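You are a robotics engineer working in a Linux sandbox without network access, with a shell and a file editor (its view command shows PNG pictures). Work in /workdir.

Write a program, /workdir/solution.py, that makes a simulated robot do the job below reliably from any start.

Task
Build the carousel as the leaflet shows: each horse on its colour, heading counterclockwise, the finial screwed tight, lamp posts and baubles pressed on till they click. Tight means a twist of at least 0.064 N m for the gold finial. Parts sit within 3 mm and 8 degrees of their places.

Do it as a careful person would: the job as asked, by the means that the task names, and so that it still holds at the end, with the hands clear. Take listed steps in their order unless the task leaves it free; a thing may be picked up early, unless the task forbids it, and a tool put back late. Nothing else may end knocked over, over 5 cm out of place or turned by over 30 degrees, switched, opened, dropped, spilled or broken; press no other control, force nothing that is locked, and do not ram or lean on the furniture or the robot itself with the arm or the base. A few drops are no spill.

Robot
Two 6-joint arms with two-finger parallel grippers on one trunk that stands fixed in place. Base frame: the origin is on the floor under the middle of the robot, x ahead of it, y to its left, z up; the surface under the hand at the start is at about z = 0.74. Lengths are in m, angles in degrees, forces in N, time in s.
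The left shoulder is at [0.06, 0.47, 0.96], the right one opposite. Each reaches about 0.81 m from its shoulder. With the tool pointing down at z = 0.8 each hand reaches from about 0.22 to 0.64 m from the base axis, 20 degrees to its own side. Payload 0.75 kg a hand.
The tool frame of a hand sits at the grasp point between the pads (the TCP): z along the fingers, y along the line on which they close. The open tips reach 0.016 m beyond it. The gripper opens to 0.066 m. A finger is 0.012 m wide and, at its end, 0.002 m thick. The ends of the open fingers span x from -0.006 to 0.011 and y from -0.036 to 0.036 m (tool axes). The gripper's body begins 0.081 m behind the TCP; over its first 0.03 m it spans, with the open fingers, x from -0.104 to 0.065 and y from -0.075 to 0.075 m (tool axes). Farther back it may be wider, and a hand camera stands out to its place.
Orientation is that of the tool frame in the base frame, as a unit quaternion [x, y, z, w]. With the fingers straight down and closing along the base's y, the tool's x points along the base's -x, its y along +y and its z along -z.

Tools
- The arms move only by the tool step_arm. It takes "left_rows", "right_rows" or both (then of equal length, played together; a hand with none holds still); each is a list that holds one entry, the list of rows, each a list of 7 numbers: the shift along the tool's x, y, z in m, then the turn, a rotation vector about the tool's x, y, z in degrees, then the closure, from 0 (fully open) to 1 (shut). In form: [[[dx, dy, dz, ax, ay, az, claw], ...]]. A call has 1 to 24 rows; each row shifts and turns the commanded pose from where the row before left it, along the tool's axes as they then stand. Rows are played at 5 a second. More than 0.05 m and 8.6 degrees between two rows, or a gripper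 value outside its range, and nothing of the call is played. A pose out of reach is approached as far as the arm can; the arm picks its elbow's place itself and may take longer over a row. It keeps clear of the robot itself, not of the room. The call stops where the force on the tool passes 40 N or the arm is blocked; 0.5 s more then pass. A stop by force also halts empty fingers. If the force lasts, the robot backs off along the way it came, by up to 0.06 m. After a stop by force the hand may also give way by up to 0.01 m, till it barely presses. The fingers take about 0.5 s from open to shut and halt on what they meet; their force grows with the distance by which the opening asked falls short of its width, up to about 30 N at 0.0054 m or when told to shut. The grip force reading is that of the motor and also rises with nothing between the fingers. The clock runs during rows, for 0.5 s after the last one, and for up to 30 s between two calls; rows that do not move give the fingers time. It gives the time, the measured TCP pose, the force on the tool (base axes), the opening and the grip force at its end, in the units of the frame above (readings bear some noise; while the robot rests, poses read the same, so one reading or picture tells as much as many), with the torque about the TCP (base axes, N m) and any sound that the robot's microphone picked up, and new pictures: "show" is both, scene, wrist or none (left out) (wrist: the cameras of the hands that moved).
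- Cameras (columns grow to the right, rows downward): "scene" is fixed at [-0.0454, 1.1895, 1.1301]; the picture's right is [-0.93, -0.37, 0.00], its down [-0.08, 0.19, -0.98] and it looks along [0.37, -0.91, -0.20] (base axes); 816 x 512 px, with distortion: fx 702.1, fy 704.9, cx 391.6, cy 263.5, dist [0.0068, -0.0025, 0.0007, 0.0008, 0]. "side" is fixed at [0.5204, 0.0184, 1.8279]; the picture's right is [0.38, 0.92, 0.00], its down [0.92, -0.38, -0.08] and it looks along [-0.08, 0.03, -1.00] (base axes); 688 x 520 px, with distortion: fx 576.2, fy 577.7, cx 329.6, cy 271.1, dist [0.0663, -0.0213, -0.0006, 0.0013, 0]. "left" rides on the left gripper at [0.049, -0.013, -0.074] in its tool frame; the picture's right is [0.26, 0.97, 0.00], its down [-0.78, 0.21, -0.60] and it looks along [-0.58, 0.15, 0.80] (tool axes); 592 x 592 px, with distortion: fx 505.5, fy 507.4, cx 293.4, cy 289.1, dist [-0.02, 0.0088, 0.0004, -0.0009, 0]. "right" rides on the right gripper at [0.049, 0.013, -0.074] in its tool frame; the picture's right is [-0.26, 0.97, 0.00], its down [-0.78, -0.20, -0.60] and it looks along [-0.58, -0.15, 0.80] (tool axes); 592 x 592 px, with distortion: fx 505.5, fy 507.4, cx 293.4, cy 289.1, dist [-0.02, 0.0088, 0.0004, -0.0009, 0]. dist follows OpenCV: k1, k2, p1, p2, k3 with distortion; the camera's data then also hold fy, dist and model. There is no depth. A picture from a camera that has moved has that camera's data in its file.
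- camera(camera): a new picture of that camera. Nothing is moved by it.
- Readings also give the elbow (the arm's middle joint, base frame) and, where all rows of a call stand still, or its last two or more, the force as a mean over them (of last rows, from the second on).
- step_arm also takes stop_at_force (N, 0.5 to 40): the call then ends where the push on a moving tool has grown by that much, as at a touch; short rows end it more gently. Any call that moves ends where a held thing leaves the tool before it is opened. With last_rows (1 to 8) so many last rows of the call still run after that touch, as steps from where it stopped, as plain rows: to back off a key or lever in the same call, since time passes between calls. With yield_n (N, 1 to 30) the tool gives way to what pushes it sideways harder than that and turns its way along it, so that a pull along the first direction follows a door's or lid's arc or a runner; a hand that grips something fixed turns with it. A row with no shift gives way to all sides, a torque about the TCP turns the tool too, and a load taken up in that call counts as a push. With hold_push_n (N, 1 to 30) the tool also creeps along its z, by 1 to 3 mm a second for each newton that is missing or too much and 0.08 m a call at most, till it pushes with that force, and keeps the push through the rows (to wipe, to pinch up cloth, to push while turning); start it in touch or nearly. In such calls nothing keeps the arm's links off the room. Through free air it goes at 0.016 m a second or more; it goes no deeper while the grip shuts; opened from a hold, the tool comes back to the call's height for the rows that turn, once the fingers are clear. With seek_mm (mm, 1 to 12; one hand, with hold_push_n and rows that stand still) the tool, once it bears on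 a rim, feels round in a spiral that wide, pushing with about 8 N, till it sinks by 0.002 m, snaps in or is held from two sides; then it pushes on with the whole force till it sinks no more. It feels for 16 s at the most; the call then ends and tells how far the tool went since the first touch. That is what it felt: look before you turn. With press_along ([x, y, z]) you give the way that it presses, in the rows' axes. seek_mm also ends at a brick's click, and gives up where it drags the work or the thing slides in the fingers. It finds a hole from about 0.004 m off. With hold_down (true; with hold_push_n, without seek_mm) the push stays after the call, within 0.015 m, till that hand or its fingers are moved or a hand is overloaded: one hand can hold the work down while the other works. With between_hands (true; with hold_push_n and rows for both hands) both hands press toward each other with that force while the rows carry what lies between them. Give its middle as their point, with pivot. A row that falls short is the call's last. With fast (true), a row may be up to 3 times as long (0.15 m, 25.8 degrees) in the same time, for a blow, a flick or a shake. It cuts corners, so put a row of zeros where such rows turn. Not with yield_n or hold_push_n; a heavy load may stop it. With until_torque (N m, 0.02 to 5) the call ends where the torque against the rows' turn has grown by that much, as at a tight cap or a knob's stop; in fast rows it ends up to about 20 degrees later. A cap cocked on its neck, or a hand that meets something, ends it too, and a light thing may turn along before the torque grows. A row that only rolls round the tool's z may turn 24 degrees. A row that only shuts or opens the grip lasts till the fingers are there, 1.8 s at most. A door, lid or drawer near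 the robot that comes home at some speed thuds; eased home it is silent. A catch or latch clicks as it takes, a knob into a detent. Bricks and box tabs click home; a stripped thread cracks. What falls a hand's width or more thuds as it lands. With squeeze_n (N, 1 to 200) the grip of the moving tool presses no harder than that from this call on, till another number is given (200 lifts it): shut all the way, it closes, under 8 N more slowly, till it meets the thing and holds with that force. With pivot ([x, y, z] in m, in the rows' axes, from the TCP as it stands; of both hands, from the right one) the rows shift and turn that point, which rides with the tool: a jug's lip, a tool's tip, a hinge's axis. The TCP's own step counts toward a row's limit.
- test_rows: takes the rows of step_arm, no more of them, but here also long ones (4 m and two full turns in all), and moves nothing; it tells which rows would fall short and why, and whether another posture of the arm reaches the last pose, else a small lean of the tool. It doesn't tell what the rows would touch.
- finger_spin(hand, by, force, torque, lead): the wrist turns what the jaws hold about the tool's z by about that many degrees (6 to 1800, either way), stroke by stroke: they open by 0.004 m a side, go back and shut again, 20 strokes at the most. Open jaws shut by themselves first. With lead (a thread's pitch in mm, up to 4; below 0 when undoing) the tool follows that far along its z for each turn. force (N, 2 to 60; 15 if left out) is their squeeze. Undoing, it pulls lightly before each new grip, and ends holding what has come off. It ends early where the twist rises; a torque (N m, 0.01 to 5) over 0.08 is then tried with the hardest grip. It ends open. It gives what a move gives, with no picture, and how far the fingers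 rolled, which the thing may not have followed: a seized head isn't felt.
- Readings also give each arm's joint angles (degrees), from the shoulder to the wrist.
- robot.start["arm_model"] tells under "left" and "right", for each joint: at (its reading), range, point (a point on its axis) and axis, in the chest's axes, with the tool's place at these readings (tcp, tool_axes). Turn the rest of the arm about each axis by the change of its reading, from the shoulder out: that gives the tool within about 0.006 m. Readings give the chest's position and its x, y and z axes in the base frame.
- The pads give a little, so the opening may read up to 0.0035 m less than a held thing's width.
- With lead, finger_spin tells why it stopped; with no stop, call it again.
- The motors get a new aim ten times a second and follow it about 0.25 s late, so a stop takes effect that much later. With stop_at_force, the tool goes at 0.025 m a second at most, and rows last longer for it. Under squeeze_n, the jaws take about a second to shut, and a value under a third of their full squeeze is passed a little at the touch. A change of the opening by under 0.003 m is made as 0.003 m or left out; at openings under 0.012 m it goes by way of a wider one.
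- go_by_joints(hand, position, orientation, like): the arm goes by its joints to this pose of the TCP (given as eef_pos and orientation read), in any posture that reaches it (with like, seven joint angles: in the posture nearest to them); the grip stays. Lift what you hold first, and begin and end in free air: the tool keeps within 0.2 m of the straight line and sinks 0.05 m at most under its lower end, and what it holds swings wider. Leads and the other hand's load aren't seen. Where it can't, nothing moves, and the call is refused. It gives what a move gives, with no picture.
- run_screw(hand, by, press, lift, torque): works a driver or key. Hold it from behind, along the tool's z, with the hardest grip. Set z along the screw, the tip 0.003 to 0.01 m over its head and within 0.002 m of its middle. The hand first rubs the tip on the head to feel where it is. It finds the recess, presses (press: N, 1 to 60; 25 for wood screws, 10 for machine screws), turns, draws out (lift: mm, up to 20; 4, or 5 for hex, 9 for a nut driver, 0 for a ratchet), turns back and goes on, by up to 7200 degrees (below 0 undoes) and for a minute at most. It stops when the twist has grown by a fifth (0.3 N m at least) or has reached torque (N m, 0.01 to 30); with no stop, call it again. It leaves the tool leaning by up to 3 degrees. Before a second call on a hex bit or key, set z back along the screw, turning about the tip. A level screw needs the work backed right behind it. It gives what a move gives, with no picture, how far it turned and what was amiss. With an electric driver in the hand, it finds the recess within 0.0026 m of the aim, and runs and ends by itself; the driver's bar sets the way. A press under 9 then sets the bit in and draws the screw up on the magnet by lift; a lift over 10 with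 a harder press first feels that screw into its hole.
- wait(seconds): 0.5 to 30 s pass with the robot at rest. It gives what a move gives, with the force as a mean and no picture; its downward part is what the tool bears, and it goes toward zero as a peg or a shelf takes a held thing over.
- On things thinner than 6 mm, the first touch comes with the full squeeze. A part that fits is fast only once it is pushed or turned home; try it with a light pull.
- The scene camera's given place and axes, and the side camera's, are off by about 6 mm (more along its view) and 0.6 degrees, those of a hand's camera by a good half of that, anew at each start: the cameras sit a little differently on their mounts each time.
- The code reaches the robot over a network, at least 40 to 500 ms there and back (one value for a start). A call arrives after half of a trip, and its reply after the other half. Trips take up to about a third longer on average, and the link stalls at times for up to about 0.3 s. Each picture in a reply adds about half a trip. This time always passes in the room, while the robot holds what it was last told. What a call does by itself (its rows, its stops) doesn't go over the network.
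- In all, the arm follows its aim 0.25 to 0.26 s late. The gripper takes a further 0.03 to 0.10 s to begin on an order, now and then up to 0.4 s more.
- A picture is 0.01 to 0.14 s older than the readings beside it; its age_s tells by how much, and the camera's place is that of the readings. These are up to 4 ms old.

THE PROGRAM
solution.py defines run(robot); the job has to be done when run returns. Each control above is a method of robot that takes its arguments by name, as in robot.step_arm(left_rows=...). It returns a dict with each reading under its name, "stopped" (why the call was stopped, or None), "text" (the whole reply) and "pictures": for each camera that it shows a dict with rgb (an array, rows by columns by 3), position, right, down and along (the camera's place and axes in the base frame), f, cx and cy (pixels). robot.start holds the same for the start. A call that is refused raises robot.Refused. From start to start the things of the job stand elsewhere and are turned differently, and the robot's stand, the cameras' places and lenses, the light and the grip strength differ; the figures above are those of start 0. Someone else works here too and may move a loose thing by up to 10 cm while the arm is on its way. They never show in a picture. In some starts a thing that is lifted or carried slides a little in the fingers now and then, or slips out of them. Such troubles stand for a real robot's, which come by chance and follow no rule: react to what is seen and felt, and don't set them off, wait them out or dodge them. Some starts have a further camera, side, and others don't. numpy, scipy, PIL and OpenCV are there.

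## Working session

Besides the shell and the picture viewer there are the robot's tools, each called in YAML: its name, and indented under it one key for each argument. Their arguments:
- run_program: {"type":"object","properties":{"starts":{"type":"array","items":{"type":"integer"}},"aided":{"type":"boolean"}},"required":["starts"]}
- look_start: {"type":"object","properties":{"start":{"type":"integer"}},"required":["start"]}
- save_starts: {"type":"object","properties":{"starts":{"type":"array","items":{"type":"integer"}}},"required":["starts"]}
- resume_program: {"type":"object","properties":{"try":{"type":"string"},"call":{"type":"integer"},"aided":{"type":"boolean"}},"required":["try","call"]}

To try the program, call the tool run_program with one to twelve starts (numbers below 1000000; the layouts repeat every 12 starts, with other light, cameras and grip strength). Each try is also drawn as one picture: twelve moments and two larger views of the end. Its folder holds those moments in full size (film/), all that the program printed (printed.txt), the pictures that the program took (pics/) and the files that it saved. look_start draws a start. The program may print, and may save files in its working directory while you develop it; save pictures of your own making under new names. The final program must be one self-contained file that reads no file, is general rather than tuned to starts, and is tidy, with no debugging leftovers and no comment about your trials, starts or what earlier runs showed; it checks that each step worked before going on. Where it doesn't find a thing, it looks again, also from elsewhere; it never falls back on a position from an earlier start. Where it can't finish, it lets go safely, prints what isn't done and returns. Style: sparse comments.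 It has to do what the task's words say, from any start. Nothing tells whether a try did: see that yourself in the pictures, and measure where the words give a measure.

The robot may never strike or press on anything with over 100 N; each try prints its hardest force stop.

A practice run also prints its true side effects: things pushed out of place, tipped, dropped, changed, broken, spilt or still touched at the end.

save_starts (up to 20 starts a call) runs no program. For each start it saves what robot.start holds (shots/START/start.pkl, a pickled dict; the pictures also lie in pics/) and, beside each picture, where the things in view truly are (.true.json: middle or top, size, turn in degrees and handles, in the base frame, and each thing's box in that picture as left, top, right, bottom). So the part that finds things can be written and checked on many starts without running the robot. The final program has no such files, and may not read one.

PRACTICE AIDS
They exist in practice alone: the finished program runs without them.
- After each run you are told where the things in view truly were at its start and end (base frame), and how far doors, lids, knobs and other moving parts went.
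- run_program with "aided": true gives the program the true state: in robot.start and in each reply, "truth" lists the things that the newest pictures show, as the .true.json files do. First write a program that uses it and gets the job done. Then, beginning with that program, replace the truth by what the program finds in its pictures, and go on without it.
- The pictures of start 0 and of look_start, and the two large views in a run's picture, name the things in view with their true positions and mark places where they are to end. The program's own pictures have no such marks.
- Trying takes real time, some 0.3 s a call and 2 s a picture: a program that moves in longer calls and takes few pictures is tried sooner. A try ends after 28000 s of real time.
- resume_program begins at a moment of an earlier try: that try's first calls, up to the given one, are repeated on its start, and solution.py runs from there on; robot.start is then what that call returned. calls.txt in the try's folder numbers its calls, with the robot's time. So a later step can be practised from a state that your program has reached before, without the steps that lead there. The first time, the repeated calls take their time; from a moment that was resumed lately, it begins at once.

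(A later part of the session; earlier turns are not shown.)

```bash
cd /workdir; wc -l src/*.py; ls . dev; cat src/0*.py src/10_core.py src/2*.py
```

```text
  101 src/10_core.py
  182 src/20_shapes.py
  246 src/30_vision.py
  271 src/40_arm.py
  165 src/50_room.py
   40 src/60_deck.py
  200 src/62_parts.py
  136 src/64_grips.py
  173 src/70_bench.py
  130 src/80_hands.py
   96 src/85_fitting.py
 1740 total
.:
__pycache__
dev
mont.py
pics
runs
shots
solution.py
src
src_bak5
start0
v

dev:
__pycache__
a.txt
b.txt
cal004.pkl
cal004b.pkl
cal1.py
cal2.py
cal3.py
cal4.py
calarm.py
calx.pkl
carve.py
ck_0_canopy.pkl
ck_0_finial.pkl
closeups.py
deck0.py
det0.pkl
det1.pkl
det10.pkl
det11.pkl
det2.pkl
det3.pkl
det4.pkl
det5.pkl
det6.pkl
det7.pkl
det8.pkl
det9.pkl
exp.py
fr.pkl
fr1.py
fr2.py
fr3.py
fr4.py
gt.py
gt0.pkl
gt1.pkl
gt10.pkl
gt11.pkl
gt2.pkl
gt3.pkl
gt4.pkl
gt5.pkl
gt6.pkl
gt7.pkl
gt8.pkl
gt9.pkl
gtc0.pkl
gtc1.pkl
keys.json
kin.py
known.py
known0.pkl
known1.pkl
known10.pkl
known11.pkl
known2.pkl
known3.pkl
known4.pkl
known5.pkl
known6.pkl
known7.pkl
known8.pkl
known9.pkl
lab.py
lab2.py
lab3.py
lab4.py
labA.npy
labB.npy
lib.py
logr.py
mock.py
o0.txt
o1.txt
oldviews.py
prof.py
prof2.py
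replay.py
rl.py
rv.py
sf.py
sh.sh
shapefit.py
t1.py
t10.py
t11.py
t12.py
t13.py
t14.py
t15.py
t16.py
t17.py
t18.py
t19.py
t2.py
t20.py
t21.py
t22.py
t23.py
t24.py
t25.py
t26.py
t27.py
t28.py
t3.py
t4.py
t5.py
t6.py
t7.py
t8.py
t9.py
tray0.py
vis0.py
vox.npy
x.py
"""Builds the toy carousel with both arms.

All poses are 4x4 matrices in the deck frame: origin in the middle of the carousel's deck, z up,
x toward the wind-up key. A part's own frame has its origin under its foot and z along its axis.
"""
import itertools

import cv2
import numpy as np
from scipy.sparse.csgraph import dijkstra
from scipy.spatial import cKDTree
from scipy.spatial.transform import Rotation

DEG = np.pi / 180
MM = 1e-3
X, Y, Z = 0, 1, 2
DOWN = np.array([0, 0, -1.0])
LOOSE, HELD, MISSING, FITTED = range(4)
RANDOM = np.random.default_rng(1)
norm = np.linalg.norm
inv = np.linalg.inv


class Trouble(Exception):
    """A step did not work out; it may be tried again."""


# ---------------------------------------------------------------- geometry

def turn(axis, angle):
    angle = np.asarray(angle, float)
    m = np.tile(np.eye(4), angle.shape + (1, 1))
    i, j = (axis + 1) % 3, (axis + 2) % 3
    m[..., i, i] = m[..., j, j] = np.cos(angle)
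    m[..., j, i] = np.sin(angle)
    m[..., i, j] = -np.sin(angle)
    return m


def shift(x=0.0, y=0.0, z=0.0):
    p = np.stack(np.broadcast_arrays(x, y, z), -1)
    m = np.tile(np.eye(4), p.shape[:-1] + (1, 1))
    m[..., :3, 3] = p
    return m


def raised(pose, height):
    return shift(z=height) @ pose


def upright(pose):
    return shift(*pose[:3, 3]) @ turn(Z, np.arctan2(pose[1, 0], pose[0, 0]))


def frame(rotation, position):
    m = shift(*position)
    m[:3, :3] = rotation
    return m


def twist(v):
    """The pose of a shift v[:3] and a rotation vector v[3:]."""
    return frame(Rotation.from_rotvec(v[3:]).as_matrix(), v[:3])


def untwist(m):
    return np.r_[m[:3, 3], Rotation.from_matrix(m[:3, :3]).as_rotvec()]


def nudged(m, v):
    """The pose m shifted by v[:3] and turned about its own origin by v[3:], both in outer axes."""
    return frame(Rotation.from_rotvec(v[3:]).as_matrix() @ m[:3, :3], m[:3, 3] + v[:3])


def gap(a, b):
    """The nudge that takes pose a to pose b."""
    rotation = Rotation.from_matrix(b[..., :3, :3] @ np.swapaxes(a[..., :3, :3], -1, -2))
    return np.concatenate([b[..., :3, 3] - a[..., :3, 3], rotation.as_rotvec()], -1)


def apply(m, points):
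    return np.asarray(points) @ np.swapaxes(m[..., :3, :3], -1, -2) + m[..., None, :3, 3]


def unit(v):
    return v / (norm(v, axis=-1, keepdims=True) + 1e-12)


def wrap(angle, period=2 * np.pi):
    return (angle + period / 2) % period - period / 2


def between(a, b):
    """The shortest rotation vector that takes direction a to direction b."""
    axis = np.cross(a, b)
    return unit(axis) * np.arctan2(norm(axis), np.dot(a, b))


def combos(*ranges):
    return np.array(list(itertools.product(*ranges)), float).T


# ---------------------------------------------------------------- shapes (given in mm)

WOOD, GREY, GOLD, WHITE, PURPLE, TEAL, PINK, BLACK, PALE, OTHER, HOLE = range(11)
TABLE_Z, TRAY_Z = -50 * MM, -38 * MM
TRAY_LOW, TRAY_HIGH = np.array([-105, -329]) * MM, np.array([125, 329]) * MM
DECK_RADIUS = 79 * MM
TRAY_SOCKETS, SOCKET_DEPTH = combos((5, -60), (-140, -225, -295)).T * MM, 7 * MM
TRAY_PEGS = [(80, y) for y in (-130, -180, -230, -280)] + [(102, y) for y in (139, 191, 243, 295)] + [(-15, 295)]
PATCHES = (PURPLE, WHITE, PINK, TEAL)


def placed(m, faces):
    return [(apply(m, corners), colour) for corners, colour in faces]


def lathe(profile, sides=24):
    """Faces of a turned body. Rows are (radius, height[, colours of the band that ends there])."""
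    a = np.arange(sides + 1) * 2 * np.pi / sides
    rings = [np.c_[r * np.cos(a), r * np.sin(a), np.full(sides + 1, z)] for r, z, *_ in profile]
    faces, colours = [], None
    for row, low, high in zip(profile[1:], rings, rings[1:]):
        colours = row[2:] or colours
        for k in range(sides):
            faces.append((np.array([low[k], low[k + 1], high[k + 1], high[k]]), colours[k * len(colours) // sides]))
    return faces


def decal(outline, z, colour):
    return [(np.c_[outline, np.full(len(outline), z)], colour)]


def hull(low, high, colour):
    """Faces of the body between two counterclockwise convex outlines."""
    low, high = np.array(low, float), np.array(high, float)
    walls = [np.array([low[k - 1], low[k], high[k], high[k - 1]]) for k in range(len(low))]
    return [(corners, colour) for corners in walls + [low[::-1], high]]


def prism(outline, z0, z1, colour):
    return hull(decal(outline, z0, colour)[0][0], decal(outline, z1, colour)[0][0], colour)


def oblong(x0, x1, y0, y1):
    return [(x0, y0), (x1, y0), (x1, y1), (x0, y1)]


def square(half):
    return oblong(-half, half, -half, half)


def disc(radius, sides=16):
    a = np.arange(sides) * 2 * np.pi / sides
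    return radius * np.c_[np.cos(a), np.sin(a)]


def slab(outline, y0, y1, colour):
    """A side outline (x, z) drawn out along y."""
    return placed(turn(X, np.pi / 2), prism(outline, -y1, -y0, colour))


class Shape:
    """A triangle mesh with its edges and an even sprinkle of surface points."""

    def __init__(self, faces, spacing=3.0):
        fans = [((c[0], c[k], c[k + 1]), colour) for c, colour in faces for k in range(1, len(c) - 1)]
        corners = np.array([f[0] for f in fans]) * MM
        across = np.cross(corners[:, 1] - corners[:, 0], corners[:, 2] - corners[:, 0])
        real = norm(across, axis=1) > 1e-10
        self.corners, self.normals = corners[real], unit(across[real])
        self.colours = np.array([f[1] for f in fans])[real]
        users = {}
        for index, triangle in enumerate(np.round(self.corners, 6)):
            for k in range(3):
                users.setdefault(tuple(sorted((tuple(triangle[k - 1]), tuple(triangle[k])))), []).append(index)
        self.edges = np.array(list(users))
        self.sides = np.array([(u[0], u[-1]) for u in users.values()])
        a, b = self.sides.T
        self.creased = (self.normals[a] * self.normals[b]).sum(1) < 0.6
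        self.marked = (a == b) | (self.colours[a] != self.colours[b])
        area = norm(across[real], axis=1) / 2
        rng = np.random.default_rng(0)
        count = int(6 * area.sum() / (spacing * MM) ** 2) + 300
        owner = rng.choice(len(area), count, p=area / area.sum())
        points = (rng.dirichlet(np.ones(3), count)[:, :, None] * self.corners[owner]).sum(1)
        keep = np.unique(np.floor(points / (spacing * MM)), axis=0, return_index=True)[1]
        keep = rng.permutation(keep)
        self.points, self.owner = points[keep], owner[keep]
        self.vertices = np.unique(np.round(self.corners.reshape(-1, 3), 6), axis=0)
        self.middle = (self.vertices.min(0) + self.vertices.max(0)) / 2
        self.radius = norm(self.vertices - self.middle, axis=1).max()


def post_shape():
    return Shape(lathe([(0, 0), (2.2, 0, HOLE), (6.8, 0, GOLD), (6.8, 8), (2.3, 12), (2.3, 27), (6.5, 29, WHITE),
                        (6.5, 40), (6.8, 40.05, GOLD), (6.8, 41.5), (1, 45.7), (0, 46)]), 2)


def bauble_shape():
    return Shape(lathe([(0, 0), (2.2, 0, HOLE), (7, 0, PURPLE), (7, 9), (7.8, 11.3), (8.15, 14), (7.1, 18),
                        (4.7, 20.9), (0, 22.6)]), 2)


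def finial_shape():
    return Shape(lathe([(0, 0), (2.7, 0, HOLE), (11.9, 0, GOLD), (11.9, 12), (4, 16), (7.8, 20), (7.8, 24), (3.9, 29),
                        (0.7, 35), (0, 35)]), 2)


def barrel_faces(colour):
    return lathe([(0, 10), (16.1, 10, colour), (17.05, 11), (17.05, 11.9), (17.2, 11.95, GOLD), (17.2, 15.05),
                  (17.05, 15.1, colour), (17.05, 44.9), (17.2, 44.95, GOLD), (17.2, 48.1), (17.05, 48.15, colour),
                  (17.05, 49.1), (16.1, 50.1), (0, 50.1)], 32)


def key_faces(colour):
    """The square tenon of a column, and the lower one's socket."""
    tenon = hull(np.c_[square(6.5), [0] * 4], np.c_[square(8), [1.5] * 4], PALE)[:5] + prism(square(8), 1.5, 10, PALE)[:4]
    return tenon + (decal(square(8.4), 50.15, HOLE) if colour == TEAL else [])


def column_shape(colour):
    rod = lathe([(2.9, 50), (2.9, 103, GOLD), (2, 104), (0, 104)], 12) if colour == WHITE else []
    return Shape(barrel_faces(colour) + key_faces(colour) + rod, 2.5)


def horse_shape(colour):
    faces = prism(oblong(-8, 8, -4.9, 4.9), 0, 10.3, GOLD)
    faces += lathe([(1.95, 10.3), (1.95, 44, GOLD)], 10) + lathe([(1.95, 58), (1.95, 88, GOLD), (0, 88)], 10)
    faces += slab([(-15.3, 43.3), (12.4, 43.2), (13.3, 50), (5, 57.4), (-12.5, 57.2), (-17, 54)], -6, 6, colour)
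    faces += slab([(4, 56), (13.3, 50), (17.6, 63), (16.7, 70.6), (14, 72), (9.6, 65.6)], -6, 6, colour)
    faces += slab([(16.6, 63), (23, 59.5), (25.4, 62), (18.7, 70.3), (15, 70)], -6, 6, colour)
    faces += slab(oblong(-6.5, 3.6, 50, 58), -6.5, 6.5, GOLD)
    faces += slab([(3.6, 58), (7, 58), (12, 71), (9.9, 71), (5.4, 65)], -2, 2, GOLD)
    faces += slab([(-24.9, 44.7), (-17.7, 52.4), (-16, 55.7), (-21, 56.3), (-24.8, 51.8)], -2, 2, GOLD)
    for y0, y1 in ((-6, -2.2), (2.2, 6)):
        faces += slab([(-19.8, 31), (-13.2, 37.3), (-9.4, 45), (-14.5, 46), (-22.4, 31.6)], y0, y1, colour)
        faces += slab([(8.2, 44), (15.3, 37.8), (19.7, 37.6), (12.7, 47)], y0, y1, colour)
        faces += slab([(12.4, 30.8), (14.8, 30), (19.7, 37.6), (15.3, 37.8)], y0, y1, colour)
    return Shape(faces, 2.5)


def canopy_shape():
    stripes = (PINK, WHITE) * 8
    faces = lathe([(0, 0), (72.5, 0, OTHER), (72.5, 6, *stripes), (75.1, 7.3, GOLD), (75, 8.9), (72.9, 9.4),
                   (15, 30, *stripes), (15, 46, WHITE), (3.35, 46), (0, 46, HOLE)], 48)
    for k in range(4):
        faces += placed(turn(Z, k * 90 * DEG) @ shift(54), lathe(
            [(7.9, 13), (7.9, 21.7, WHITE), (1.9, 21.7), (1.9, 26.5, GOLD), (0, 26.5)], 12))
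    return Shape(faces, 3.5)


def deck_shape():
    faces = lathe([(79, -38), (77.5, -8, OTHER), (79, -8), (79, -5.8), (77.8, -5.8), (77.8, 0), (0, 0, WOOD)], 64)
    faces += decal(square(8.4), 0.05, HOLE) + prism(oblong(80, 100, -11, 11), -26, -12, OTHER)
    for k, colour in enumerate(PATCHES):
        faces += placed(turn(Z, k * 90 * DEG), decal([(60, -16), (60, 16), (48, 27), (36, 16), (36, -16)], 0.03, colour)
                        + decal(oblong(42.65, 53.35, -8.35, 8.35), 0.06, HOLE)
                        + placed(shift(47, 47), lathe([(1.9, 0), (1.9, 5.3, GOLD), (0, 5.3)], 12)))
    return Shape(faces, 4)


def tray_shape():
    (x0, y0), (x1, y1) = TRAY_LOW / MM, TRAY_HIGH / MM
    faces = decal(oblong(x0, x1, y0, y1), -38, GREY) + prism(oblong(x0, x1, y0, y1), -50, -38, OTHER)[:4]
    for x in (5, -60):
        faces += decal(oblong(x - 8.4, x + 8.4, -303.4, -286.6), -37.95, HOLE)
        for y in (-140, -225):
            faces += decal(oblong(x - 5.35, x + 5.35, y - 8.35, y + 8.35), -37.95, HOLE)
    for x, y in TRAY_PEGS:
        faces += placed(shift(x, y, -38), lathe([(1.8, 0), (1.8, 4, OTHER), (0, 4)], 8))
    return Shape(faces, 30)


def finger_shape(side):
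    """A finger in tool axes, shut; side is +1 or -1 for the one on that side of y."""
    sections = [(16, -3.5, 8.5, 0, 2), (-20, -13, 15, 4, 17), (-50, -25, 27, 7.5, 26), (-72, -20, 20, 8, 27)]
    rings = [np.c_[oblong(x0, x1, *sorted((side * y0, side * y1))), np.full(4, z)] for z, x0, x1, y0, y1 in sections]
    return Shape([face for high, low in zip(rings, rings[1:]) for face in hull(low, high, BLACK)], 4)


DECK, TRAY, BARREL = deck_shape(), tray_shape(), Shape(barrel_faces(OTHER))
FINGER, FINGER_MATE = finger_shape(1), finger_shape(-1)cat: 'src/0*.py': No such file or directory
```

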